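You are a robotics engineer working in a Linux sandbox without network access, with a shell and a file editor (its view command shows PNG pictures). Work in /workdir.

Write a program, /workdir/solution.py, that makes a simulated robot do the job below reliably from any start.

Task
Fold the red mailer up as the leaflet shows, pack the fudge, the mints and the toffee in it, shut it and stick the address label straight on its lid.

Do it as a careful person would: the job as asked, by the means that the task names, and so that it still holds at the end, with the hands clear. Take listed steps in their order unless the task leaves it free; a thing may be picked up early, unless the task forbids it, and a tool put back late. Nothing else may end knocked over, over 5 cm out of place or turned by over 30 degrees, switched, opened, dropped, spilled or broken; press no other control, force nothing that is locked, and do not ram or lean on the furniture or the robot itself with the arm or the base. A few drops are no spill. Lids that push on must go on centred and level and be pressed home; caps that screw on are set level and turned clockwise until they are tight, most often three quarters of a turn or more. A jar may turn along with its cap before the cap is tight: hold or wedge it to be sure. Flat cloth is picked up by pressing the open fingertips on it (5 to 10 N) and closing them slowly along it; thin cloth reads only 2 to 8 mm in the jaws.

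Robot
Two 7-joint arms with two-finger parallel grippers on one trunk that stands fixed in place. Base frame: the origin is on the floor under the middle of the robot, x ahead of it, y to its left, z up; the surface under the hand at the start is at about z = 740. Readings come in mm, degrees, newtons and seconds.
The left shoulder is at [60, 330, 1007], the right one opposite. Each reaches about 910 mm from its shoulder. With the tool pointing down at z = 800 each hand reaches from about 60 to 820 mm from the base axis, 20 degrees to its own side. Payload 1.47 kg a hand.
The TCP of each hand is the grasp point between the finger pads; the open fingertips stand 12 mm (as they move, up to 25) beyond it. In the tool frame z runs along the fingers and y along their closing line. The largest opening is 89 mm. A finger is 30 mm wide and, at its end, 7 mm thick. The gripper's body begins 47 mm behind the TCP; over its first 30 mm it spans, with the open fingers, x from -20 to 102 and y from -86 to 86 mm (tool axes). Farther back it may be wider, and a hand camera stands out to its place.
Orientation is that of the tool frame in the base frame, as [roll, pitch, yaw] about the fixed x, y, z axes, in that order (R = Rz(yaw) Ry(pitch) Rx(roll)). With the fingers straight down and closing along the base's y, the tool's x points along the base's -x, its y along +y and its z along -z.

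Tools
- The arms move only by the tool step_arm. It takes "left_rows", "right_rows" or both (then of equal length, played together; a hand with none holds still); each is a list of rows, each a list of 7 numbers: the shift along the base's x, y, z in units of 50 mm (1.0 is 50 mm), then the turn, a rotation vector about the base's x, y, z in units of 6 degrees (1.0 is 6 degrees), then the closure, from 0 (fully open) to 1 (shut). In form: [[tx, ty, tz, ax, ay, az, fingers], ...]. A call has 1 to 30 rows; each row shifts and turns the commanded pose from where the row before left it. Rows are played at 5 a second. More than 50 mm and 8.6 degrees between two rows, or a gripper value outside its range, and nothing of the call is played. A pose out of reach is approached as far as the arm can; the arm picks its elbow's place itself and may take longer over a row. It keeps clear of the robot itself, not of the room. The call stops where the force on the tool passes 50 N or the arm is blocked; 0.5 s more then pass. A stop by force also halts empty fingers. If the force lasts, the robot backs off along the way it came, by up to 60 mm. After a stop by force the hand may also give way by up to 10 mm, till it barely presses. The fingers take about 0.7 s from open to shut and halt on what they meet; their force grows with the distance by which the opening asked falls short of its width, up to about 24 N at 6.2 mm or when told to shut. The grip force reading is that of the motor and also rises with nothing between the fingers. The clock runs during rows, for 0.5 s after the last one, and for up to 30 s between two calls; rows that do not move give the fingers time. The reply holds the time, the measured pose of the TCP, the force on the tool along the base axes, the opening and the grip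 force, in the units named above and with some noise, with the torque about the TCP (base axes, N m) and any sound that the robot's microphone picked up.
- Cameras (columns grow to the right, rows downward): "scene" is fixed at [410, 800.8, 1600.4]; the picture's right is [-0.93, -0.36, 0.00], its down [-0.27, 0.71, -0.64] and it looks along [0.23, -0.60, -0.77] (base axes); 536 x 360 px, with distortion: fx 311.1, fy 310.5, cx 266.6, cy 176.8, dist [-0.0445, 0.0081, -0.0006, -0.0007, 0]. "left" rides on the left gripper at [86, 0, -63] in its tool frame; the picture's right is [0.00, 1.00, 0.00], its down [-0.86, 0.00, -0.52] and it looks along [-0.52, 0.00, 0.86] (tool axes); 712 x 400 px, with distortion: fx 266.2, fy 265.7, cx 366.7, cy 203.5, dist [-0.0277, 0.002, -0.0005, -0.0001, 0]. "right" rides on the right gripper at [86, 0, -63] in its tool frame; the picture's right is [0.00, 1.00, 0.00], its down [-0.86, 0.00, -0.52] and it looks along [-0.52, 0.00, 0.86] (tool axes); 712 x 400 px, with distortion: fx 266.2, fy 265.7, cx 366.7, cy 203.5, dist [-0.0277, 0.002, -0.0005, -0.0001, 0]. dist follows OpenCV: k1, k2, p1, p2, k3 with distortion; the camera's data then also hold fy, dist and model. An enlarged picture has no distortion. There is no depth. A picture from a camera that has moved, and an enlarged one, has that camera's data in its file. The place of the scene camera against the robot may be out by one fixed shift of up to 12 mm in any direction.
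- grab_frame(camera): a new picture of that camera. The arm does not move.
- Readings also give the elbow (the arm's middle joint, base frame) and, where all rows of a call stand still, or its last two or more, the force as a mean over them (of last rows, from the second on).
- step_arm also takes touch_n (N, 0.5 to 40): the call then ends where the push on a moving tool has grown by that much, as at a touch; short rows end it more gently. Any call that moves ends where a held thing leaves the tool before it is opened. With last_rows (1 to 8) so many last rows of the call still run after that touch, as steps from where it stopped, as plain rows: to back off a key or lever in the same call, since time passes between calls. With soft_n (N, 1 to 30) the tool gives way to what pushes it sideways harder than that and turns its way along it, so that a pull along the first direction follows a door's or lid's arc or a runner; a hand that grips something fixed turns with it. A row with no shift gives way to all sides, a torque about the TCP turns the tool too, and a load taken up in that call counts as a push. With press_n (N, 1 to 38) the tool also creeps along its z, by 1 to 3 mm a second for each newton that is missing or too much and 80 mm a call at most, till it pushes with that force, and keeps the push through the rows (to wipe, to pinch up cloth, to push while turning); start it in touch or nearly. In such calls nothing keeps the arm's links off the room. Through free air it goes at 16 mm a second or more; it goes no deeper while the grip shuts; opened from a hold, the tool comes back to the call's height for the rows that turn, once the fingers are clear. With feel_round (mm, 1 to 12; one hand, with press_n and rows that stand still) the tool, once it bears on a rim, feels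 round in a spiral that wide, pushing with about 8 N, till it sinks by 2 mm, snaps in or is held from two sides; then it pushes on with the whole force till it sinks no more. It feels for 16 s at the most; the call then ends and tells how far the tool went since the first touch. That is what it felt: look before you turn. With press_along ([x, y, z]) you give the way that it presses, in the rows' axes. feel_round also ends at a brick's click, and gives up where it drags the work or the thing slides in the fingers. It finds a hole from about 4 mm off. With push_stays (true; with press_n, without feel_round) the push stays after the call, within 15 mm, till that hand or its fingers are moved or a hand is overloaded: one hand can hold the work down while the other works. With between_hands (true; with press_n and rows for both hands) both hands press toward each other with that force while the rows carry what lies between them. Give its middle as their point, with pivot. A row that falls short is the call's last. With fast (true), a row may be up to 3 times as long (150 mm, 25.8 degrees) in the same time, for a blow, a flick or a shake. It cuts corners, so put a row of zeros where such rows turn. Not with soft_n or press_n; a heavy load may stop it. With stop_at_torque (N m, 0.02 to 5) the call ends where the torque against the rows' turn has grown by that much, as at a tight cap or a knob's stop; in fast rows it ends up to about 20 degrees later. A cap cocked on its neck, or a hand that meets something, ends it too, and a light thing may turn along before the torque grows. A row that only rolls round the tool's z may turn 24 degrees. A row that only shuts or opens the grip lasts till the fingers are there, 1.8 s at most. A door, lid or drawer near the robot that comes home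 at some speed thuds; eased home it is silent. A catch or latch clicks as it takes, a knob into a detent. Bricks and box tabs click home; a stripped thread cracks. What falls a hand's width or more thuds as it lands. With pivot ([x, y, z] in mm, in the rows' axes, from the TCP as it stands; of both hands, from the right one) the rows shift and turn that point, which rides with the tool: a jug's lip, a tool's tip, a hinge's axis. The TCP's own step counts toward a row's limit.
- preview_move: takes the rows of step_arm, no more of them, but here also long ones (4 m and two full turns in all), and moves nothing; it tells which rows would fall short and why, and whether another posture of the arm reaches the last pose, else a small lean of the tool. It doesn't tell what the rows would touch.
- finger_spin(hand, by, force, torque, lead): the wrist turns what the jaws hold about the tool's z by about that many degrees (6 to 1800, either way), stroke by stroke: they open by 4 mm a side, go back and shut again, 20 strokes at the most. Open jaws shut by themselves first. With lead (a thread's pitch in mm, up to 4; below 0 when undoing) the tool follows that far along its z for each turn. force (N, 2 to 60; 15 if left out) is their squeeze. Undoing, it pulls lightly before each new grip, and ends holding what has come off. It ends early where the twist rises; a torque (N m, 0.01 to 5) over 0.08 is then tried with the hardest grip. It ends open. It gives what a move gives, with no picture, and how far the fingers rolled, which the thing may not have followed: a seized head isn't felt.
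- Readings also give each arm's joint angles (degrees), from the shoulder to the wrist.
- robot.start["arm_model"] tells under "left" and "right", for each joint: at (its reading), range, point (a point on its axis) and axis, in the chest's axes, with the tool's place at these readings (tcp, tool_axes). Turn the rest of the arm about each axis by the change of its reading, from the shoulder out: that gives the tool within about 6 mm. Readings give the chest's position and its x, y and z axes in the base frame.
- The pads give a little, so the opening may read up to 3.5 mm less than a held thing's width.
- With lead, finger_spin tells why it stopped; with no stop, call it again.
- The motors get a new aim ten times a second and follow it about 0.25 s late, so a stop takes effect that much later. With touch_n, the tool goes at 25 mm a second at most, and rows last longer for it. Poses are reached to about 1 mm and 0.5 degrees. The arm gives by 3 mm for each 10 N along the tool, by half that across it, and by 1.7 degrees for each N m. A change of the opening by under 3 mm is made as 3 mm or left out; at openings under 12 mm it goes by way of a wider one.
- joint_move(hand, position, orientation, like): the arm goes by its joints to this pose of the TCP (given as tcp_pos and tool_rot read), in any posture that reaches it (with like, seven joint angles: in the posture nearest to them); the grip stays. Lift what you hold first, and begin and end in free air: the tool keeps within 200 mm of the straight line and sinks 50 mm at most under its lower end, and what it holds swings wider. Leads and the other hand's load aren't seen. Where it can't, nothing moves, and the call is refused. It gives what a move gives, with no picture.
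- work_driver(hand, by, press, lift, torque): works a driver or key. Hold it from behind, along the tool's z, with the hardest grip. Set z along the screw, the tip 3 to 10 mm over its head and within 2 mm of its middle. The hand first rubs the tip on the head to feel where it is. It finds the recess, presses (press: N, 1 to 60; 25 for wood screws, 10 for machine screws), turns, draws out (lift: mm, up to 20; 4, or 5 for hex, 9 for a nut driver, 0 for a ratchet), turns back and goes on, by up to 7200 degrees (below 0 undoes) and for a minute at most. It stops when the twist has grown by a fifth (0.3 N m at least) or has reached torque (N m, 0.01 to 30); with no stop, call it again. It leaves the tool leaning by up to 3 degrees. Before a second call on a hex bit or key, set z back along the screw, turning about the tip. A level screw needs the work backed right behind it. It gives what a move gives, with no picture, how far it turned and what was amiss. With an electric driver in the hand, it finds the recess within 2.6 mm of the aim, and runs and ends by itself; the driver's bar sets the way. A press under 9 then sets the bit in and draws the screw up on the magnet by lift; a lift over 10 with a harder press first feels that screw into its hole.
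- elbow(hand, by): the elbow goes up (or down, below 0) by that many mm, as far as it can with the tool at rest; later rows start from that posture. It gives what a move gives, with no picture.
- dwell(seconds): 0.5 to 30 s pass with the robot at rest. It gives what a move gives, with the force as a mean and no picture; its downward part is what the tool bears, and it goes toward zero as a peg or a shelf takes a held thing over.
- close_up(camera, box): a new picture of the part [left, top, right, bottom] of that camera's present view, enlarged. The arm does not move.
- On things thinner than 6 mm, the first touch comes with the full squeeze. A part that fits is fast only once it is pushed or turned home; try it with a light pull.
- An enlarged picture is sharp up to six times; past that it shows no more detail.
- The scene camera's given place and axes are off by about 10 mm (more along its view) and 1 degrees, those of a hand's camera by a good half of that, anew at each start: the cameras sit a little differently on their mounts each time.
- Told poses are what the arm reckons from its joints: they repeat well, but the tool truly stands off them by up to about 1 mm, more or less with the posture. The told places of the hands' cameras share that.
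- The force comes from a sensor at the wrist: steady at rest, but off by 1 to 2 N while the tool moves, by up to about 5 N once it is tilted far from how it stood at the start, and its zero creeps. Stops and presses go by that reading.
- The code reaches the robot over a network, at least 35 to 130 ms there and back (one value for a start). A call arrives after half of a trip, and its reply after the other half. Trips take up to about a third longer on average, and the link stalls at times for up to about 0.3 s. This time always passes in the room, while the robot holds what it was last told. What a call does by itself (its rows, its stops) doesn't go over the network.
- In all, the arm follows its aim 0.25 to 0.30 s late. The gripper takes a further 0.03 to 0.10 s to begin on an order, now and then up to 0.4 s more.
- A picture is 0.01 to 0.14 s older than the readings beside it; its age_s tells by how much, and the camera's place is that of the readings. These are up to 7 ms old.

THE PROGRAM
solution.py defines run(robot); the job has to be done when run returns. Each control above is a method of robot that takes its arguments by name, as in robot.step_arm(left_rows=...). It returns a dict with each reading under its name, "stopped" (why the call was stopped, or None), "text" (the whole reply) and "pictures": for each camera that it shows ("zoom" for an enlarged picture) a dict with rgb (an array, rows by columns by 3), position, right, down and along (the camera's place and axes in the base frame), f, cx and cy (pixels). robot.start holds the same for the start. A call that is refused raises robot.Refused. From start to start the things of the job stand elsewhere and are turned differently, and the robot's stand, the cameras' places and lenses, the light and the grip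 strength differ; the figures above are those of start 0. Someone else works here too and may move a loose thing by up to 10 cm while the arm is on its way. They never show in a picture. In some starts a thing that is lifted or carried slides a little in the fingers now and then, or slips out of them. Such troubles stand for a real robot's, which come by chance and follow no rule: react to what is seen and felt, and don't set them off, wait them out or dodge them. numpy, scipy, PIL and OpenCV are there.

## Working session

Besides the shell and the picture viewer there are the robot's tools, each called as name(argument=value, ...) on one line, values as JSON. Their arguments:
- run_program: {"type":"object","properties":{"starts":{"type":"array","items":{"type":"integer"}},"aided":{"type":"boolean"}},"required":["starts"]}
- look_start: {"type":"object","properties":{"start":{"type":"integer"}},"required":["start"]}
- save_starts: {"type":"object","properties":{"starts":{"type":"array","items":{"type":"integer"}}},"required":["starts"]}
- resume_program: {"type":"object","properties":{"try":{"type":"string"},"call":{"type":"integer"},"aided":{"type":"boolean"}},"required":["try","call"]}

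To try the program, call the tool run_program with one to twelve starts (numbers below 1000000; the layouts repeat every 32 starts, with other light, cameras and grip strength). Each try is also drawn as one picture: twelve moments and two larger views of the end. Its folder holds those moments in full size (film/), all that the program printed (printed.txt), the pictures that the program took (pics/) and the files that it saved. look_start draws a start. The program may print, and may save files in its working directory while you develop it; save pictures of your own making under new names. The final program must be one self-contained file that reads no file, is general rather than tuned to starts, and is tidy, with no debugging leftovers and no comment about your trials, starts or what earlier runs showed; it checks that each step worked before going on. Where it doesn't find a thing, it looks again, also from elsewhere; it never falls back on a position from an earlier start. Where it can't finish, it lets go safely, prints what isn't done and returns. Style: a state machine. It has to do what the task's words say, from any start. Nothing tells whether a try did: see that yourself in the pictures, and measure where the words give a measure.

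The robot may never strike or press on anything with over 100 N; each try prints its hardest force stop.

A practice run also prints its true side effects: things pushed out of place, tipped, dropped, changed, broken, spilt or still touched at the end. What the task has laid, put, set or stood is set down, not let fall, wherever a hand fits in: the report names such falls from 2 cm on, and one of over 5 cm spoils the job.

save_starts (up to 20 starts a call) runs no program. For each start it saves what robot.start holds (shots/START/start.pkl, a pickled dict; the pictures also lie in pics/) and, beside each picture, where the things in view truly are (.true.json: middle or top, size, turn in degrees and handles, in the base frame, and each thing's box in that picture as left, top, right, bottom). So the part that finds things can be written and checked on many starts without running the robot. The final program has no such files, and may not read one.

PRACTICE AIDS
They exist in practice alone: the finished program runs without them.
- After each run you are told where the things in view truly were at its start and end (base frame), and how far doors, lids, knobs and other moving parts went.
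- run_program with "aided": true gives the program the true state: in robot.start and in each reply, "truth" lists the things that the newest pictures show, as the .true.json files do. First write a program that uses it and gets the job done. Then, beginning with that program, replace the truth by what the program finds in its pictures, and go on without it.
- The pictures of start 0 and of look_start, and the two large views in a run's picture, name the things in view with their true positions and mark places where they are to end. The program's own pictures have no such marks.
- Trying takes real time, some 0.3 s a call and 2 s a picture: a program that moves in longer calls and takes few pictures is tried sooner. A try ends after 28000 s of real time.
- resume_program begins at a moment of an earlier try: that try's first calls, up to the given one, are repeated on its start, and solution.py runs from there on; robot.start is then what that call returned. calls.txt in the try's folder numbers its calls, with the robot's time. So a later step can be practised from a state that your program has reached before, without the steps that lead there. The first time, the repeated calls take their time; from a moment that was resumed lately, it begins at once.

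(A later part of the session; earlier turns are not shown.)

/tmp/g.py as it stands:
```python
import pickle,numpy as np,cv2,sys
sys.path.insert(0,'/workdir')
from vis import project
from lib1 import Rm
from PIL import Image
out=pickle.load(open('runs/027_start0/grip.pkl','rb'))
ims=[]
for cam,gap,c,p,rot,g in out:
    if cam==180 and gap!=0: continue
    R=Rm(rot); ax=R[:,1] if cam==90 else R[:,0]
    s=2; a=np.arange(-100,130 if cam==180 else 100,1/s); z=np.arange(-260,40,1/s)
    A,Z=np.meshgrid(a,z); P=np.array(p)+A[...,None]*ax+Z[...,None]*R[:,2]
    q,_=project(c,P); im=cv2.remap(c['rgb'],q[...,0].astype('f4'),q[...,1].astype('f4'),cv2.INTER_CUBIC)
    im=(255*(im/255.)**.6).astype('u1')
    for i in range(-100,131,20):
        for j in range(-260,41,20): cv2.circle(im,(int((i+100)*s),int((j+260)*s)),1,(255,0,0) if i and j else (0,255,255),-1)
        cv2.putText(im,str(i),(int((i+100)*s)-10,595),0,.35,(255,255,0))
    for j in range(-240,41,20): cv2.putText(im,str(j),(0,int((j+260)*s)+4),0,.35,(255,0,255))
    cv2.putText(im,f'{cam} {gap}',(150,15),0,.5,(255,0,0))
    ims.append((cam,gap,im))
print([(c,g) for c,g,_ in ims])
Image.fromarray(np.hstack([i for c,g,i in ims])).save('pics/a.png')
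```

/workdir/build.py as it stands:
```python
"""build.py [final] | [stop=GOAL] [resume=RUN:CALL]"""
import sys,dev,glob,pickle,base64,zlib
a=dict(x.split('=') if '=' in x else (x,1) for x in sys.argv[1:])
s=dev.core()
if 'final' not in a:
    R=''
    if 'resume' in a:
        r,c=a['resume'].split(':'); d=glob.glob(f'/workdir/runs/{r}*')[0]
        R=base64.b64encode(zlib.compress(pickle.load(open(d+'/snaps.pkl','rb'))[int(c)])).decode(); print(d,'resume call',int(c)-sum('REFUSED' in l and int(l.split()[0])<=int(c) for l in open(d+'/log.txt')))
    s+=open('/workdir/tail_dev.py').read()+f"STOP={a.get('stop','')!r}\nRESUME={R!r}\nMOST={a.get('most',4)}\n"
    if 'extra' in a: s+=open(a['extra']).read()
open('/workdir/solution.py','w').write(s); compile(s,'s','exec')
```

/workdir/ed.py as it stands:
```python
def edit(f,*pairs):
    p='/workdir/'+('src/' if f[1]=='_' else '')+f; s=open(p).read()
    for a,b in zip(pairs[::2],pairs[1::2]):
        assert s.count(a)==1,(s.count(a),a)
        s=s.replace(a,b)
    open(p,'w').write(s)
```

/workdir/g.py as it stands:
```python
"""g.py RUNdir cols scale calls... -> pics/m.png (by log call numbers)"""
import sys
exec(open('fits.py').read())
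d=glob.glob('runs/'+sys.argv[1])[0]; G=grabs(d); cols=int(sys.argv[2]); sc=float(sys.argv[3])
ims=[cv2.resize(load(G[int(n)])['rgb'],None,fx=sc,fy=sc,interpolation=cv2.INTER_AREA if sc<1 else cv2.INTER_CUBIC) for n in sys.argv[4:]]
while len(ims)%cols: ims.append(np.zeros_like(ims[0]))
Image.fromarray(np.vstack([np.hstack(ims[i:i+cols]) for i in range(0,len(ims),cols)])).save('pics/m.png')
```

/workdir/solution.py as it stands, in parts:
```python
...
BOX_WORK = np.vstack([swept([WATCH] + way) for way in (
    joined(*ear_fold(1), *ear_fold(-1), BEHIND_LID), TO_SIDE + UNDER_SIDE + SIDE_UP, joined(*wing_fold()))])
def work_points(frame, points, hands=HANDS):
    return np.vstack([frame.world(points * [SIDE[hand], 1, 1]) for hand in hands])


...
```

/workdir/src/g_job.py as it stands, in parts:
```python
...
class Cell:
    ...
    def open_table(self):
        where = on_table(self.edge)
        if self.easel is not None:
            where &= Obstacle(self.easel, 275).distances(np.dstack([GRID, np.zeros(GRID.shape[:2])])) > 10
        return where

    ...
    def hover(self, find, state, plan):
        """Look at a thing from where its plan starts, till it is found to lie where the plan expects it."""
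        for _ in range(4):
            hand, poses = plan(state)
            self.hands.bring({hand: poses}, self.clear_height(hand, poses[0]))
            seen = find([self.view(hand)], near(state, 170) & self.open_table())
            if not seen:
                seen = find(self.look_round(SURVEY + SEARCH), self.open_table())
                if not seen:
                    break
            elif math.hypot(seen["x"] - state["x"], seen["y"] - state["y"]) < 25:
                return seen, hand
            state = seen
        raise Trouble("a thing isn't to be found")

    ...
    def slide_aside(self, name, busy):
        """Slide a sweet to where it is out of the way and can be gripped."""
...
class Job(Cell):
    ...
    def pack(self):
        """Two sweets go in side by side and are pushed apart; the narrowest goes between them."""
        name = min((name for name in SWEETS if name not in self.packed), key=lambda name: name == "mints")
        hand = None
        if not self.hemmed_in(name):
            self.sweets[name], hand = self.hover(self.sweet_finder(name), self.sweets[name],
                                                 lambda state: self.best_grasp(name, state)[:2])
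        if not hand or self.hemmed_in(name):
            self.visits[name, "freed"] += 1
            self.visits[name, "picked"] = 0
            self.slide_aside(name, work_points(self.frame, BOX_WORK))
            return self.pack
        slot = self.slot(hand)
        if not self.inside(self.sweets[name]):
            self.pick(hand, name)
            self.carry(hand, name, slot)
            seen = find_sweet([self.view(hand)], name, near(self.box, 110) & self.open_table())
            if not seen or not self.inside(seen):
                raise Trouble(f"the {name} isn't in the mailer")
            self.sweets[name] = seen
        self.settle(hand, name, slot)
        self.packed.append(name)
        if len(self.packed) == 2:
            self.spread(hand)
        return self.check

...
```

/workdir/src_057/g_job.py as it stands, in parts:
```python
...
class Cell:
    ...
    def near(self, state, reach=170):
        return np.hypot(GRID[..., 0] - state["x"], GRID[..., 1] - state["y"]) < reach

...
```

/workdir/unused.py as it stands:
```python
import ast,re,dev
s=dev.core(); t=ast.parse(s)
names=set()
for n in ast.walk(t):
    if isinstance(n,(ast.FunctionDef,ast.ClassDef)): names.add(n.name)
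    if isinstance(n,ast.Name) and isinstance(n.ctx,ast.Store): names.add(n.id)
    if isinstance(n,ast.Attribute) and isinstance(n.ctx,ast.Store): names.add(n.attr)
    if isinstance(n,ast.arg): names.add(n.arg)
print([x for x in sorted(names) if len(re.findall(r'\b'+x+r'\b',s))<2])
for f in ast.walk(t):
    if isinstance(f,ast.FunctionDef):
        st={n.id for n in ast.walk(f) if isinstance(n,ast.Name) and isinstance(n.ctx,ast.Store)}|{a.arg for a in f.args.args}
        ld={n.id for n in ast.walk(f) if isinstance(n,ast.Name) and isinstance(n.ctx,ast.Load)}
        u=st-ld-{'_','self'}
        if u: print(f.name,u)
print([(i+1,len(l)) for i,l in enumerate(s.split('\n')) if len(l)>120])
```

View /workdir/pics/m.png

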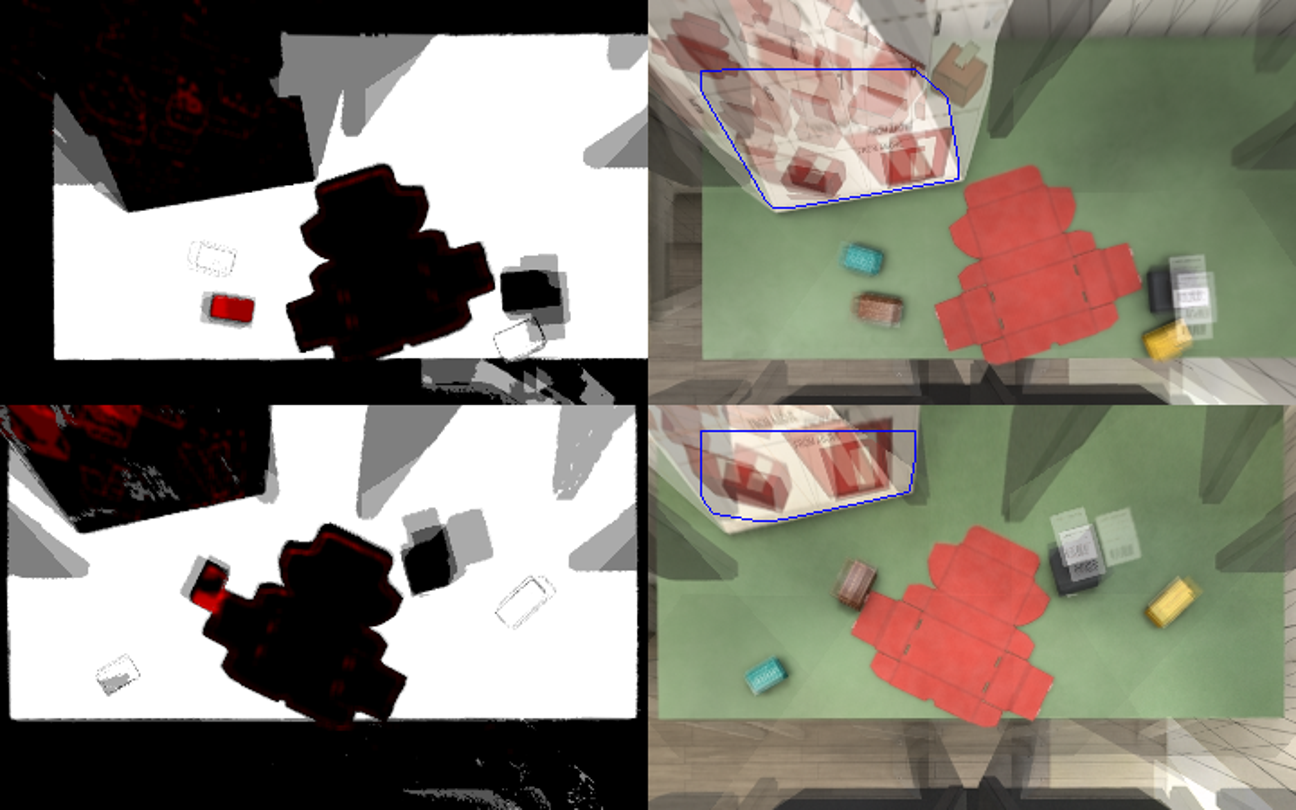

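```bash
cd /workdir && sed -n '42,62p' runs/067_start112/log.txt | cut -c1-250; grep -n "^42\b" runs/067_start112/calls.txt | cut -c1-600; grep -c . runs/067_start112/calls.txt; grep -h "passed its limit" runs/0[56]*/log.txt | cut -c1-200
```

```text
42 83s step_ place_blank:1433 drag:1249 |l [-172.   -8.    6.] F[-0. -0.  1.] g0.0 q[ 49 12 -2 142 16 19 130] |r [  3. -37.   5.] F[-0. -0.  3.] g0.0 q[ 83  7 -55 151 32 25 80] NOTE stopped in row 12 (right hand): the force on the tool passed its lim
43 85s step_ recover:1366 retreat:1316 |l [-182.   -7.   75.] F[0. 0. 0.] g0.0
44 86s step_ recover:1366 retreat:1316 |r [ 13. -38.  75.] F[-0.  0.  0.] g0.0
45 88s step_ check:1362 watch:1169 look:1156 bring:327 |l [-193.   59.  210.] F[-0.  0. -0.] g88.7 |r [170. -55. 210.] F[-0.  1.  0.] g88.7
46 88s grab_ check:1362 watch:1169 look:1157 view:1150 left
47 88s grab_ check:1362 watch:1169 look:1157 view:1150 right
48 91s step_ place_blank:1420 watch:1169 look:1156 bring:327 |l [-195.   37.  210.] F[-0. -0.  0.] g88.7 |r [178. -35. 210.] F[-1.  1. -0.] g88.7
49 91s grab_ place_blank:1420 watch:1169 look:1157 view:1150 left
50 91s grab_ place_blank:1420 watch:1169 look:1157 view:1150 right
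51 93s step_ place_blank:1432 bring:323 |r [161. -39. 319.] F[ 0.  0. -0.] g88.7
52 94s joint place_blank:1432 bring:324 repose:334 |r [161. -39. 320.] F[-0.  0.  0.] g88.7
53 97s step_ place_blank:1432 bring:327 |l [-90. -12.  10.] F[0. 0. 0.] g0.0 |r [ 91. -12.  10.] F[-0.  0. -0.] g0.0
54 98s step_ place_blank:1433 drag:1242 |l [-90. -13.   6.] F[0. 0. 1.] g0.0 q[ 46 15  0 138 12 20 136] |r [ 90. -12.   6.] F[-0.  0. -0.] g0.0 q[ 52  6 -30 150 26 25 77]
55 100s step_ place_blank:1433 drag:1244 |l [-90. -13.   6.] F[-2. -1.  6.] g0.0 |r [ 91. -12.   6.] F[ 0. -3.  7.] g0.0
56 103s step_ place_blank:1433 drag:1249 |l [-191.  -24.    6.] F[3. 0. 7.] g0.0 |r [-16. -61.   6.] F[2. 0. 5.] g0.0
57 104s step_ place_blank:1433 drag:1252 |l [-194.  -26.    6.] F[2. 2. 6.] g0.0 |r [-16. -58.   5.] F[-0. -3.  6.] g0.0
58 105s step_ place_blank:1433 drag:1253 |l [-198.  -29.   62.] F[ 0.  0. -0.] g0.0 |r [-15. -57.  64.] F[-0.  0.  0.] g0.0
59 107s step_ place_blank:1420 watch:1169 look:1156 bring:327 |l [-192.   -2.  208.] F[-1. -0.  0.] g88.7 |r [191.   1. 212.] F[-0.  0.  0.] g88.7
60 107s grab_ place_blank:1420 watch:1169 look:1157 view:1150 left
61 107s grab_ place_blank:1420 watch:1169 look:1157 view:1150 right
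62 110s step_ place_blank:1432 bring:327 |l [-90. -12.  10.] F[0. 0. 0.] g0.0 |r [ 90. -12.  10.] F[-0.  0.  0.] g0.0
42:42 83.4 s step_arm
406
154 259s step_ place_blank:1353 drag:1184 |l [-87.  -7.   6.] F[-0. -0.  1.] g0 |r [ 92. -12.   6.] F[ 0. -0.  2.] g0 NOTE stopped in row 4 (left hand): the force on the tool passed its limit at 50 N 
233 396s step_ place_blank:1353 drag:1184 |l [-88.  -3.   6.] F[-0.  0.  1.] g0 |r [ 93. -10.   6.] F[-0. -0.  3.] g0 NOTE stopped in row 4 (left hand): the force on the tool passed its limit at 50 N 
247 414s step_ place_blank:1353 drag:1184 |l [-85.   2.   6.] F[-0. -1.  3.] g0 |r [95. -8.  6.] F[1. 1. 1.] g0 NOTE stopped in row 4 (left hand): the force on the tool passed its limit at 50 N (the r
259 428s step_ place_blank:1353 drag:1184 |l [-87.   1.   6.] F[0. 0. 0.] g0 |r [ 92. -10.   6.] F[-0.  0.  1.] g0 NOTE stopped in row 4 (left hand): the force on the tool passed its limit at 50 N (th
260 598s step_ fold_side:1519 |l [-78.  -9.  53.] F[-4.  1.  7.] g46.0 q[126 -51 -92 139 -73 56 -98] NOTE stopped in row 13 (left hand): the force on the tool passed its limit at 53 N (the readings ar
42 83s step_ place_blank:1433 drag:1249 |l [-172.   -8.    6.] F[-0. -0.  1.] g0.0 q[ 49 12 -2 142 16 19 130] |r [  3. -37.   5.] F[-0. -0.  3.] g0.0 q[ 83  7 -55 151 32 25 80] NOTE stopped in row 12 
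616 1328s step_ pack:1680 pick:1609 |r [438.  19.  36.] F[-0. -1. -1.] g70.4 q[ 83 -57 -91 140 -75 72 -45] NOTE stopped in row 4 (right hand): the force on the tool passed its limit at 50 N (the readi
```

```bash
cd /workdir && grep -l "place_blank.*passed its limit" runs/*/log.txt; f=$(grep -l "place_blank:1353.*passed its limit" runs/*/log.txt | head -1); sed -n '150,154p' $f | cut -c1-200; cat $(dirname $f)/printed.txt | head -30 | cut -c1-160; python3 g.py 067_start112 2 1 35 36 46 47
```

```text
runs/053_start4/log.txt
runs/067_start112/log.txt
150 252s grab_ place_blank:1343 watch:1110 look:1100 view:1096 right
151 255s step_ place_blank:1352 bring:323 |l [-90. -12.  10.] F[-0.  0. -0.] g0 |r [ 92. -16.  10.] F[0. 1. 0.] g0
152 256s step_ place_blank:1353 drag:1177 |l [-90. -12.   6.] F[-0. -0.  0.] g0 |r [ 93. -16.   6.] F[-0.  0.  2.] g0
153 258s step_ place_blank:1353 drag:1179 |l [-90. -12.   5.] F[-2. -2.  7.] g0 |r [ 93. -16.   6.] F[ 0. -1.  6.] g0
154 259s step_ place_blank:1353 drag:1184 |l [-87.  -7.   6.] F[-0. -0.  1.] g0 |r [ 92. -12.   6.] F[ 0. -0.  2.] g0 NOTE stopped in row 4 (left hand): the force on the tool passed its limit at 50 N 
0 0s survey
9 9s clear_table
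19 29s clear_table
19 29s place_blank
     met[np.float64(0.87), np.float64(0.9), np.float64(0.89), np.float64(0.9), np.float64(0.9)] (357,-1,-88) err(1,1,0)
60 84s lift_lid
lift_lid: row 1 steps farther than a row can; nothing moved
75 121s recover
     met[np.float64(0.87)] (344,6,-83) err(1,-2,-0)
80 130s clear_table
80 130s place_blank
     met[np.float64(0.89), np.float64(0.88), np.float64(0.9)] (351,2,-89) err(1,2,0)
101 154s lift_lid
lift_lid: row 1 steps farther than a row can; nothing moved
114 188s recover
     met[np.float64(0.87)] (350,8,-85) err(1,2,-0)
119 196s clear_table
119 196s place_blank
     met[np.float64(0.9), np.float64(0.88)] (350,3,-88) err(1,2,0)
131 209s lift_lid
     met[np.float64(0.87)] (343,9,-85) err(0,2,-0)
147 250s clear_table
147 250s place_blank
place_blank: an arm was stopped: stopped in row 4 (left hand): the force on the tool passed its limit at 50 N (the readings are from after the stop); the comman
     met[np.float64(0.9)] (343,9,-85) err(-1,3,-0)
154 259s recover
     met[np.float64(0.9)] (345,8,-85) err(1,2,-0)
159 263s clear_table
159 263s place_blank
     met[np.float64(0.9), np.float64(0.89)] (348,2,-88) err(1,2,0)
```

View /workdir/pics/m.png

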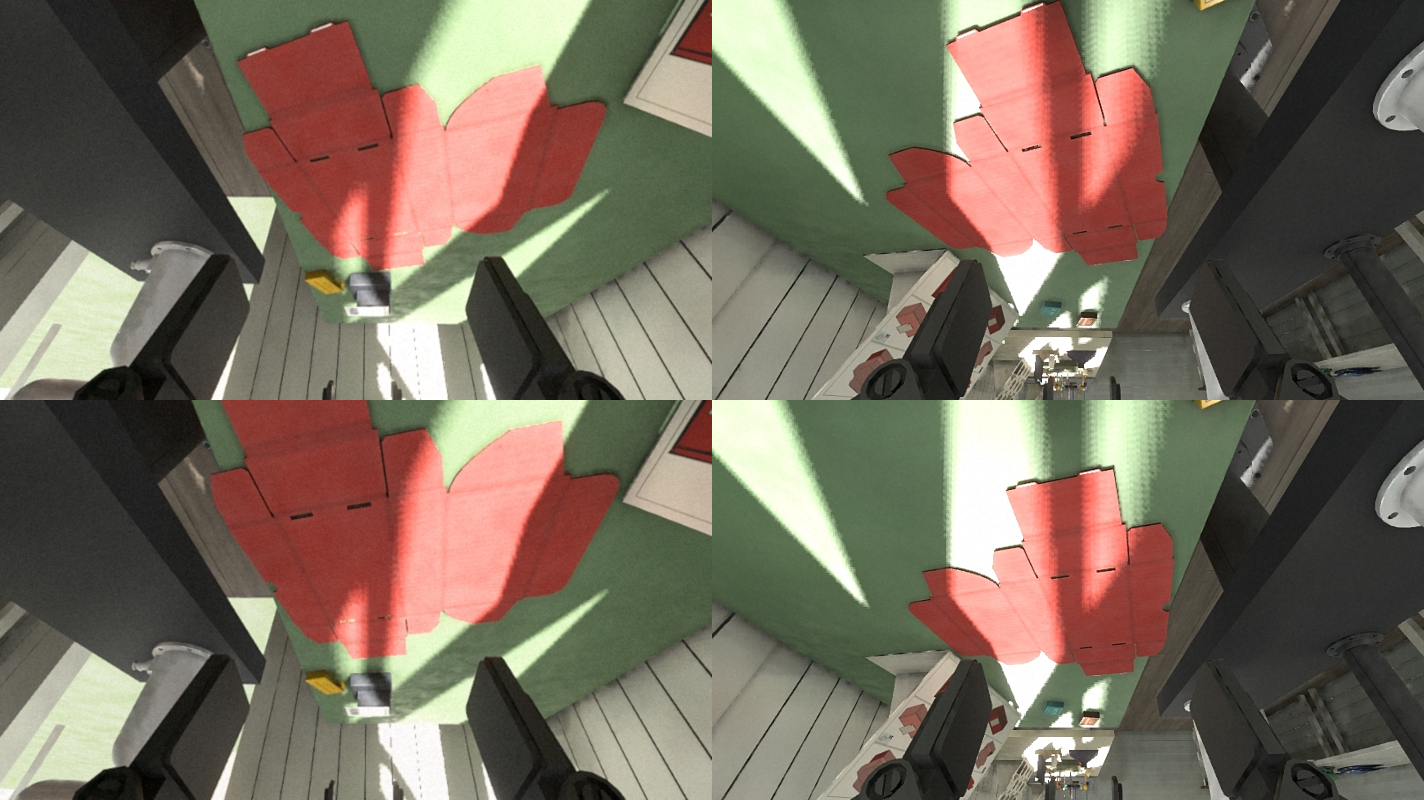

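```bash
cd /workdir && python3 - <<'EOF'
from ed import edit
edit('g_job.py','''        """Look at a thing from where its plan starts, till it is found to lie where the plan expects it."""
        for _ in range(4):
''','''        """Look at a thing from where its plan starts, till it is found to lie where the plan expects it."""
        from_afar = None
        for _ in range(4):
''','''near(state, 170) & self.open_table())
            if not seen:
                seen = find(self.look_round''','''near(state, 170) & self.open_table()) or from_afar
            if not seen:
                seen = from_afar = find(self.look_round''',
'''            self.visits[name, "freed"] += 1
            self.visits[name, "picked"] = 0
            self.slide_aside(name, work_points(self.frame, BOX_WORK))
''','''            self.slide_aside(name, work_points(self.frame, BOX_WORK))
            self.visits[name, "freed"] += 1
            self.visits[name, "picked"] = 0
''')
EOF
python3 unused.py; python3 build.py most=12 && timeout 300 python3 dry.py 3 22 2>&1 | tail; python3 build.py final && wc solution.py && grep -n "open(\|pickle\|truth\|print(" solution.py
```

```text
['__call__']
[]
The mailer is packed, shut and labelled.
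3 calls 253 clock 684 reposes 22 B 513 40 {'pack:rroom': 3} 15s
The mailer is packed, shut and labelled.
22 calls 268 clock 725 reposes 28 B 410 0 {'pack:rroom': 0} 19s
 1780 10422 85827 solution.py
1335:                print(f"{state.__name__}: {trouble}")
1376:            print(f"finish: {trouble}")
1378:        print("Not done: " + ", ".join(left) if left else "The mailer is packed, shut and labelled.")
```

run_program(starts=[129,130,133,136,139,143,147,150,154,158])

```text
start 129: the program ran to its end; ended at 603 s after 283 calls; force stops 13, the hardest at 77 N; side effects: none; picture: runs/068_start129/film.png
truly, at the start (base frame, mm): red mailer middle [462.0, -130.0, 741.0], turned -127.0 degrees; fudge middle [385.0, 335.0, 749.0], turned -103.0 degrees; red mailer inside top [466.0, -132.0, 743.0], turned -127.0 degrees; mints middle [342.0, 212.0, 749.0], turned -90.0 degrees; toffee middle [461.0, -408.0, 749.0], turned 131.0 degrees; address label middle [575.0, -445.0, 810.0], turned -104.0 degrees; red mailer right back ear middle [456.0, -282.0, 741.0], turned to 0.0 degrees (shut 90.0, open 0.0); red mailer right lid wing middle [535.0, -326.0, 741.0], turned to 0.0 degrees (shut 90.0, open 0.0); label stand middle [584.0, -448.0, 775.0], turned -104.0 degrees; red mailer right inner wall middle [344.0, -287.0, 741.0], turned to 0.0 degrees (shut 90.0, open 0.0); red mailer right wall top middle [363.0, -261.0, 741.0], turned to 0.0 degrees (shut 90.0, open 0.0); red mailer right outer wall middle [383.0, -236.0, 741.0], turned to -0.0 degrees (shut 90.0, open 0.0); red mailer lid middle [602.0, -234.0, 741.0], turned to -0.0 degrees (shut 90.0, open 0.0); red mailer back wall middle [533.0, -183.0, 741.0], turned to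 -0.0 degrees (shut 90.0, open 0.0); red mailer tuck flap middle [668.0, -284.0, 741.0], turned to -0.0 degrees (shut 90.0, open 0.0); red mailer left front ear middle [469.0, 23.0, 741.0], turned to -0.0 degrees (shut 90.0, open 0.0)
truly, at the end (base frame, mm): red mailer middle [377.0, -222.0, 796.0], turned 169.0 degrees; fudge middle [425.0, 311.0, 749.0], turned -103.0 degrees; red mailer inside top [377.0, -225.0, 793.0], turned 169.0 degrees; mints middle [341.0, 412.0, 749.0], turned -90.0 degrees; toffee middle [461.0, -409.0, 749.0], turned 131.0 degrees; address label middle [575.0, -445.0, 810.0], turned -104.0 degrees; red mailer front wall middle [377.0, -221.0, 869.0], turned to 70.8 degrees (shut 90.0, open 0.0); red mailer left front ear middle [474.0, -257.0, 849.0], turned to 85.3 degrees (shut 90.0, open 0.0); red mailer right front ear middle [274.0, -217.0, 849.0], turned to 85.4 degrees (shut 90.0, open 0.0); red mailer left inner wall middle [482.0, -302.0, 820.0], turned to 58.8 degrees (shut 90.0, open 0.0); red mailer left wall top middle [509.0, -292.0, 813.0], turned to 45.6 degrees (shut 90.0, open 0.0); red mailer left outer wall middle [494.0, -266.0, 804.0], turned to 46.2 degrees (shut 90.0, open 0.0); red mailer right inner wall middle [257.0, -255.0, 819.0], turned to 68.2 degrees (shut 90.0, open 0.0); red mailer left back ear middle [468.0, -286.0, 772.0], turned to 85.3 degrees (shut 90.0, open 0.0); red mailer right wall top middle [232.0, -239.0, 814.0], turned to 43.2 degrees (shut 90.0, open 0.0); red mailer right outer wall middle [254.0, -219.0, 804.0], turned to 51.7 degrees (shut 90.0, open 0.0)
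truly, parts that move: red mailer right back ear turns from 90 (shut) to 0 (open) degrees: 0 at the start, -37.7 to 165.8 on the way, 85.3 at the end; red mailer right lid wing turns from 90 (shut) to 0 (open) degrees: 0 at the start, 0 to 1.2 on the way, 1 at the end; red mailer right inner wall turns from 90 (shut) to 0 (open) degrees: 0 at the start, 0 to 121.3 on the way, 68.2 at the end; red mailer right wall top turns from 90 (shut) to 0 (open) degrees: 0 at the start, 0 to 95.3 on the way, 43.2 at the end; red mailer right outer wall turns from 90 (shut) to 0 (open) degrees: -0 at the start, -0 to 91.4 on the way, 51.7 at the end; red mailer lid turns from 90 (shut) to 0 (open) degrees: -0 at the start, -0.8 to 10.8 on the way, 0.8 at the end; red mailer back wall turns from 90 (shut) to 0 (open) degrees: -0 at the start, -1.8 to 152.3 on the way, 78.6 at the end; red mailer tuck flap turns from 90 (shut) to 0 (open) degrees: -0 at the start, -0 to 0.2 on the way, 0.2 at the end
ce on the tool passed its limit at 76 N (the readings are from after the stop); the commanded pose is now the measured one
check: an arm was stopped: stopped in row 3 (left hand): the force on the tool passed its limit at 74 N (the readings are from after the stop); the commanded pose is now the measured one
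check: an arm was stopped: stopped in row 4 (left hand): the force on the tool passed its limit at 73 N (the readings are from after the stop); the commanded pose is now the measured one
check: an arm was stopped: stopped in row 3 (left hand): the force on the tool passed its limit at 77 N (the readings are from after the stop); the commanded pose is now the measured one
check: an arm was stopped: stopped in row 4 (left hand): the force on the tool passed its limit at 73 N (the readings are from after the stop); the commanded pose is now the measured one
check: an arm was stopped: stopped in row 2 (left hand): the force on the tool passed its limit at 58 N (the readings are from after the stop); the commanded pose is now the measured one
check: an arm was stopped: stopped (right hand): the force on the tool passed its limit at 54 N (the readings are from after the stop); the commanded pose is now the measured one
check: an arm was stopped: stopped (right hand): the force on the tool passed its limit at 65 N (the readings are from after the stop); the commanded pose is now the measured one
check: an arm was stopped: stopped (right hand): the force on the tool passed its limit at 66 N (the readings are from after the stop); the commanded pose is now the measured one
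check: an arm was stopped: stopped (right hand): the force on the tool passed its limit at 67 N (the readings are from after the stop); the commanded pose is now the measured one
check: an arm was stopped: stopped (right hand): the force on the tool passed its limit at 71 N (the readings are from after the stop); the commanded pose is now the measured one
check: an arm was stopped: stopped in row 5 (right hand): the force on the tool passed its limit at 69 N (the readings are from after the stop); the commanded pose is now the measured one
check: an arm was stopped: stopped in row 6 (right hand): the force on the tool passed its limit at 68 N (the readings are from after the stop); the commanded pose is now the measured one
check: the mailer isn't where it was
check: the mailer isn't where it was
Not done: fold the side walls, pack the sweets, fold the wings, shut the lid, stick on the label

start 130: the program ran to its end; ended at 822 s after 359 calls; force stops 0; side effects: none; picture: runs/068_start130/film.png
truly, at the start (base frame, mm): red mailer middle [487.0, -31.0, 741.0], turned -88.0 degrees; fudge middle [689.0, 143.0, 749.0], turned 165.0 degrees; red mailer inside top [491.0, -31.0, 743.0], turned -88.0 degrees; mints middle [512.0, 328.0, 749.0], turned -133.0 degrees; toffee middle [421.0, -529.0, 749.0], turned -149.0 degrees; address label middle [547.0, -385.0, 810.0], turned -67.0 degrees; red mailer left outer wall middle [483.0, 102.0, 741.0], turned to -0.0 degrees (shut 90.0, open 0.0); red mailer left wall top middle [482.0, 134.0, 741.0], turned to 0.0 degrees (shut 90.0, open 0.0); red mailer left front ear middle [396.0, 92.0, 741.0], turned to -0.0 degrees (shut 90.0, open 0.0); red mailer left inner wall middle [481.0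, 166.0, 741.0], turned to 0.0 degrees (shut 90.0, open 0.0); red mailer left back ear middle [570.0, 98.0, 741.0], turned to 0.0 degrees (shut 90.0, open 0.0); red mailer front wall middle [399.0, -34.0, 741.0], turned to 0.0 degrees (shut 90.0, open 0.0); red mailer right front ear middle [404.0, -159.0, 741.0], turned to -0.0 degrees (shut 90.0, open 0.0); red mailer back wall middle [575.0, -28.0, 741.0], turned to -0.0 degrees (shut 90.0, open 0.0); red mailer right inner wall middle [493.0, -227.0, 741.0], turned to 0.0 degrees (shut 90.0, open 0.0); red mailer right wall top middle [492.0, -196.0, 741.0], turned to 0.0 degrees (shut 90.0, open 0.0)
truly, at the end (base frame, mm): address label middle [409.0, -22.0, 799.0], turned -89.0 degrees; red mailer left wall top middle [411.0, 100.0, 799.0], turned to 91.7 degrees (shut 90.0, open 0.0); red mailer right wall top middle [414.0, -100.0, 799.0], turned to 91.4 degrees (shut 90.0, open 0.0); red mailer left outer wall middle [411.0, 103.0, 771.0], turned to 89.5 degrees (shut 90.0, open 0.0); red mailer right outer wall middle [414.0, -104.0, 771.0], turned to 89.5 degrees (shut 90.0, open 0.0); red mailer left lid wing middle [412.0, 92.0, 776.0], turned to 90.3 degrees (shut 90.0, open 0.0); red mailer right lid wing middle [415.0, -92.0, 776.0], turned to 90.3 degrees (shut 90.0, open 0.0); red mailer left inner wall middle [411.0, 96.0, 771.0], turned to 87.6 degrees (shut 90.0, open 0.0); red mailer right inner wall middle [414.0, -96.0, 771.0], turned to 87.9 degrees (shut 90.0, open 0.0); label stand middle [555.0, -381.0, 775.0], turned -67.0 degrees; red mailer lid middle [414.0, 0.0, 797.0], turned to 91.5 degrees (shut 90.0, open 0.0); red mailer front wall middle [354.0, -1.0, 770.0], turned to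 89.3 degrees (shut 90.0, open 0.0); red mailer back wall middle [471.0, 1.0, 771.0], turned to 90.8 degrees (shut 90.0, open 0.0)
truly, parts that move: red mailer left outer wall turns from 90 (shut) to 0 (open) degrees: -0 at the start, -0 to 90.5 on the way, 89.5 at the end; red mailer left wall top turns from 90 (shut) to 0 (open) degrees: 0 at the start, 0 to 92 on the way, 91.7 at the end; red mailer left front ear turns from 90 (shut) to 0 (open) degrees: -0 at the start, -76.7 to 172 on the way, 89.5 at the end; red mailer left inner wall turns from 90 (shut) to 0 (open) degrees: 0 at the start, 0 to 98 on the way, 87.6 at the end; red mailer left back ear turns from 90 (shut) to 0 (open) degrees: 0 at the start, -51.6 to 169.6 on the way, 89.5 at the end; red mailer front wall turns from 90 (shut) to 0 (open) degrees: 0 at the start, -4.3 to 160.8 on the way, 89.3 at the end; red mailer right front ear turns from 90 (shut) to 0 (open) degrees: -0 at the start, -76.7 to 172 on the way, 89.5 at the end; red mailer back wall turns from 90 (shut) to 0 (open) degrees: -0 at the start, -0.6 to 156.2 on the way, 90.8 at the end
The mailer is packed, shut and labelled.

start 133: the program ran to its end; ended at 830 s after 360 calls; force stops 0; side effects: none; picture: runs/068_start133/film.png
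truly, at the start (base frame, mm): red mailer middle [547.0, -64.0, 741.0], turned -86.0 degrees; fudge middle [487.0, 246.0, 749.0], turned 78.0 degrees; red mailer inside top [551.0, -63.0, 743.0], turned -86.0 degrees; mints middle [707.0, 182.0, 749.0], turned 172.0 degrees; toffee middle [523.0, -378.0, 749.0], turned -129.0 degrees; address label middle [690.0, -278.0, 810.0], turned -83.0 degrees; red mailer right front ear middle [469.0, -195.0, 741.0], turned to -0.0 degrees (shut 90.0, open 0.0); red mailer right wall top middle [559.0, -228.0, 741.0], turned to 0.0 degrees (shut 90.0, open 0.0); red mailer right outer wall middle [556.0, -196.0, 741.0], turned to -0.0 degrees (shut 90.0, open 0.0); red mailer right inner wall middle [561.0, -260.0, 741.0], turned to 0.0 degrees (shut 90.0, open 0.0); red mailer left front ear middle [452.0, 56.0, 741.0], turned to -0.0 degrees (shut 90.0, open 0.0); red mailer front wall middle [460.0, -70.0, 741.0], turned to 0.0 degrees (shut 90.0, open 0.0); red mailer right back ear middle [643.0, -184.0, 741.0], turned to 0.0 degrees (shut 90.0, open 0.0); red mailer left wall top middle [536.0, 101.0, 741.0], turned to 0.0 degrees (shut 90.0, open 0.0); red mailer left outer wall middle [538.0, 69.0, 741.0], turned to -0.0 degrees (shut 90.0, open 0.0); red mailer left inner wall middle [534.0, 133.0, 741.0], turned to 0.0 degrees (shut 90.0, open 0.0)
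truly, at the end (base frame, mm): address label middle [458.0, -7.0, 799.0], turned -89.0 degrees; red mailer left wall top middle [452.0, 112.0, 800.0], turned to 86.3 degrees (shut 90.0, open 0.0); red mailer right wall top middle [456.0, -88.0, 800.0], turned to 88.0 degrees (shut 90.0, open 0.0); red mailer left outer wall middle [452.0, 115.0, 771.0], turned to 89.5 degrees (shut 90.0, open 0.0); red mailer left lid wing middle [453.0, 104.0, 776.0], turned to 90.1 degrees (shut 90.0, open 0.0); red mailer left inner wall middle [453.0, 108.0, 771.0], turned to 93.0 degrees (shut 90.0, open 0.0); red mailer right outer wall middle [456.0, -92.0, 771.0], turned to 89.5 degrees (shut 90.0, open 0.0); red mailer right lid wing middle [456.0, -80.0, 776.0], turned to 90.1 degrees (shut 90.0, open 0.0); red mailer right inner wall middle [456.0, -84.0, 771.0], turned to 91.3 degrees (shut 90.0, open 0.0); red mailer lid middle [455.0, 12.0, 797.0], turned to 91.5 degrees (shut 90.0, open 0.0); red mailer front wall middle [395.0, 11.0, 770.0], turned to 89.3 degrees (shut 90.0, open 0.0); red mailer back wall middle [513.0, 13.0, 771.0], turned to 90.8 degrees (shut 90.0, open 0.0); label stand middle [698.0, -277.0, 775.0], turned -83.0 degrees
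truly, parts that move: red mailer right front ear turns from 90 (shut) to 0 (open) degrees: -0 at the start, -76.2 to 172 on the way, 89.5 at the end; red mailer right wall top turns from 90 (shut) to 0 (open) degrees: 0 at the start, 0 to 95.6 on the way, 88 at the end; red mailer right outer wall turns from 90 (shut) to 0 (open) degrees: -0 at the start, -0 to 90.4 on the way, 89.5 at the end; red mailer right inner wall turns from 90 (shut) to 0 (open) degrees: 0 at the start, 0 to 110.1 on the way, 91.3 at the end; red mailer left front ear turns from 90 (shut) to 0 (open) degrees: -0 at the start, -76.2 to 172 on the way, 89.5 at the end; red mailer front wall turns from 90 (shut) to 0 (open) degrees: 0 at the start, -4.9 to 160.7 on the way, 89.3 at the end; red mailer right back ear turns from 90 (shut) to 0 (open) degrees: 0 at the start, -44.8 to 168.9 on the way, 89.5 at the end; red mailer left wall top turns from 90 (shut) to 0 (open) degrees: 0 at the start, -0.5 to 87.3 on the way, 86.3 at the end
The mailer is packed, shut and labelled.

start 136: the program ran to its end; ended at 807 s after 353 calls; force stops 0; side effects: none; picture: runs/068_start136/film.png
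truly, at the start (base frame, mm): red mailer middle [574.0, -49.0, 741.0], turned -90.0 degrees; fudge middle [543.0, 264.0, 749.0], turned -101.0 degrees; red mailer inside top [578.0, -49.0, 743.0], turned -90.0 degrees; mints middle [727.0, 363.0, 749.0], turned -54.0 degrees; toffee middle [529.0, -382.0, 749.0], turned -35.0 degrees; address label middle [757.0, -364.0, 810.0], turned -117.0 degrees; red mailer right front ear middle [488.0, -176.0, 741.0], turned to -0.0 degrees (shut 90.0, open 0.0); red mailer front wall middle [486.0, -50.0, 741.0], turned to 0.0 degrees (shut 90.0, open 0.0); red mailer right outer wall middle [574.0, -182.0, 741.0], turned to -0.0 degrees (shut 90.0, open 0.0); red mailer right wall top middle [575.0, -214.0, 741.0], turned to 0.0 degrees (shut 90.0, open 0.0); red mailer right inner wall middle [575.0, -246.0, 741.0], turned to 0.0 degrees (shut 90.0, open 0.0); red mailer right back ear middle [661.0, -175.0, 741.0], turned to 0.0 degrees (shut 90.0, open 0.0); red mailer left front ear middle [486.0, 76.0, 741.0], turned to -0.0 degrees (shut 90.0, open 0.0); red mailer back wall middle [662.0, -49.0, 741.0], turned to -0.0 degrees (shut 90.0, open 0.0); red mailer left outer wall middle [573.0, 83.0, 741.0], turned to -0.0 degrees (shut 90.0, open 0.0); red mailer right lid wing middle [750.0, -162.0, 741.0], turned to 0.0 degrees (shut 90.0, open 0.0)
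truly, at the end (base frame, mm): address label middle [499.0, -21.0, 799.0], turned -95.0 degrees; red mailer right wall top middle [498.0, -101.0, 800.0], turned to 90.3 degrees (shut 90.0, open 0.0); red mailer left wall top middle [514.0, 99.0, 799.0], turned to 90.5 degrees (shut 90.0, open 0.0); red mailer right outer wall middle [497.0, -104.0, 771.0], turned to 89.5 degrees (shut 90.0, open 0.0); red mailer right lid wing middle [499.0, -93.0, 776.0], turned to 89.8 degrees (shut 90.0, open 0.0); red mailer right inner wall middle [498.0, -97.0, 771.0], turned to 89.0 degrees (shut 90.0, open 0.0); red mailer left outer wall middle [514.0, 102.0, 771.0], turned to 89.5 degrees (shut 90.0, open 0.0); red mailer left lid wing middle [513.0, 90.0, 776.0], turned to 90.3 degrees (shut 90.0, open 0.0); red mailer left inner wall middle [513.0, 95.0, 771.0], turned to 88.8 degrees (shut 90.0, open 0.0); red mailer lid middle [506.0, -1.0, 797.0], turned to 91.5 degrees (shut 90.0, open 0.0); red mailer front wall middle [447.0, 4.0, 770.0], turned to 89.3 degrees (shut 90.0, open 0.0); red mailer tuck flap middle [450.0, 3.0, 769.0], turned to 88.0 degrees (shut 90.0, open 0.0); red mailer back wall middle [564.0, -6.0, 771.0], turned to 90.8 degrees (shut 90.0, open 0.0)
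truly, parts that move: red mailer right front ear turns from 90 (shut) to 0 (open) degrees: -0 at the start, -74.6 to 172 on the way, 89.5 at the end; red mailer front wall turns from 90 (shut) to 0 (open) degrees: 0 at the start, -4.2 to 160.2 on the way, 89.3 at the end; red mailer right outer wall turns from 90 (shut) to 0 (open) degrees: -0 at the start, -0 to 90.5 on the way, 89.5 at the end; red mailer right wall top turns from 90 (shut) to 0 (open) degrees: 0 at the start, 0 to 94.5 on the way, 90.3 at the end; red mailer right inner wall turns from 90 (shut) to 0 (open) degrees: 0 at the start, 0 to 100.2 on the way, 89 at the end; red mailer right back ear turns from 90 (shut) to 0 (open) degrees: 0 at the start, -48.5 to 168.4 on the way, 89.5 at the end; red mailer left front ear turns from 90 (shut) to 0 (open) degrees: -0 at the start, -74.6 to 172 on the way, 89.5 at the end; red mailer back wall turns from 90 (shut) to 0 (open) degrees: -0 at the start, -0.9 to 155.1 on the way, 90.8 at the end
The mailer is packed, shut and labelled.

start 139: the program ran to its end; ended at 860 s after 395 calls; force stops 0; side effects: none; picture: runs/068_start139/film.png
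truly, at the start (base frame, mm): red mailer middle [562.0, -24.0, 741.0], turned -91.0 degrees; fudge middle [510.0, 251.0, 749.0], turned -123.0 degrees; red mailer inside top [566.0, -24.0, 743.0], turned -91.0 degrees; mints middle [743.0, 232.0, 749.0], turned -164.0 degrees; toffee middle [435.0, -295.0, 749.0], turned 50.0 degrees; address label middle [550.0, -373.0, 810.0], turned -75.0 degrees; label stand middle [559.0, -370.0, 775.0], turned -75.0 degrees; red mailer right inner wall middle [560.0, -220.0, 741.0], turned to 0.0 degrees (shut 90.0, open 0.0); red mailer left front ear middle [476.0, 103.0, 741.0], turned to -0.0 degrees (shut 90.0, open 0.0); red mailer right wall top middle [560.0, -189.0, 741.0], turned to 0.0 degrees (shut 90.0, open 0.0); red mailer left inner wall middle [564.0, 173.0, 741.0], turned to 0.0 degrees (shut 90.0, open 0.0); red mailer left wall top middle [563.0, 141.0, 741.0], turned to 0.0 degrees (shut 90.0, open 0.0); red mailer left outer wall middle [563.0, 109.0, 741.0], turned to -0.0 degrees (shut 90.0, open 0.0); red mailer right outer wall middle [561.0, -156.0, 741.0], turned to -0.0 degrees (shut 90.0, open 0.0); red mailer right front ear middle [474.0, -149.0, 741.0], turned to -0.0 degrees (shut 90.0, open 0.0); red mailer right back ear middle [647.0, -151.0, 741.0], turned to 0.0 degrees (shut 90.0, open 0.0)
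truly, at the end (base frame, mm): address label middle [463.0, 46.0, 799.0], turned -95.0 degrees; red mailer left wall top middle [470.0, 168.0, 800.0], turned to 89.1 degrees (shut 90.0, open 0.0); red mailer left lid wing middle [469.0, 160.0, 776.0], turned to 89.9 degrees (shut 90.0, open 0.0); red mailer left outer wall middle [470.0, 172.0, 771.0], turned to 89.5 degrees (shut 90.0, open 0.0); red mailer left inner wall middle [469.0, 164.0, 771.0], turned to 90.2 degrees (shut 90.0, open 0.0); red mailer lid middle [462.0, 68.0, 797.0], turned to 91.5 degrees (shut 90.0, open 0.0); label stand middle [559.0, -371.0, 775.0], turned -75.0 degrees; red mailer front wall middle [402.0, 73.0, 770.0], turned to 89.3 degrees (shut 90.0, open 0.0); red mailer tuck flap middle [405.0, 73.0, 769.0], turned to 88.0 degrees (shut 90.0, open 0.0); red mailer right wall top middle [453.0, -32.0, 799.0], turned to 91.2 degrees (shut 90.0, open 0.0); red mailer back wall middle [520.0, 64.0, 771.0], turned to 90.8 degrees (shut 90.0, open 0.0); red mailer right outer wall middle [453.0, -35.0, 771.0], turned to 89.5 degrees (shut 90.0, open 0.0); red mailer right lid wing middle [454.0, -23.0, 776.0], turned to 89.8 degrees (shut 90.0, open 0.0); red mailer right inner wall middle [453.0, -28.0, 771.0], turned to 88.1 degrees (shut 90.0, open 0.0)
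truly, parts that move: red mailer right inner wall turns from 90 (shut) to 0 (open) degrees: 0 at the start, 0 to 100.8 on the way, 88.1 at the end; red mailer left front ear turns from 90 (shut) to 0 (open) degrees: -0 at the start, -74.1 to 172 on the way, 89.5 at the end; red mailer right wall top turns from 90 (shut) to 0 (open) degrees: 0 at the start, 0 to 94 on the way, 91.2 at the end; red mailer left inner wall turns from 90 (shut) to 0 (open) degrees: 0 at the start, 0 to 106.1 on the way, 90.2 at the end; red mailer left wall top turns from 90 (shut) to 0 (open) degrees: 0 at the start, -0.5 to 89.6 on the way, 89.1 at the end; red mailer left outer wall turns from 90 (shut) to 0 (open) degrees: -0 at the start, -0.1 to 90.4 on the way, 89.5 at the end; red mailer right outer wall turns from 90 (shut) to 0 (open) degrees: -0 at the start, -0 to 90.5 on the way, 89.5 at the end; red mailer right front ear turns from 90 (shut) to 0 (open) degrees: -0 at the start, -74.1 to 172 on the way, 89.5 at the end
The mailer is packed, shut and labelled.

start 143: the program ran to its end; ended at 993 s after 440 calls; force stops 0; side effects: none; picture: runs/068_start143/film.png
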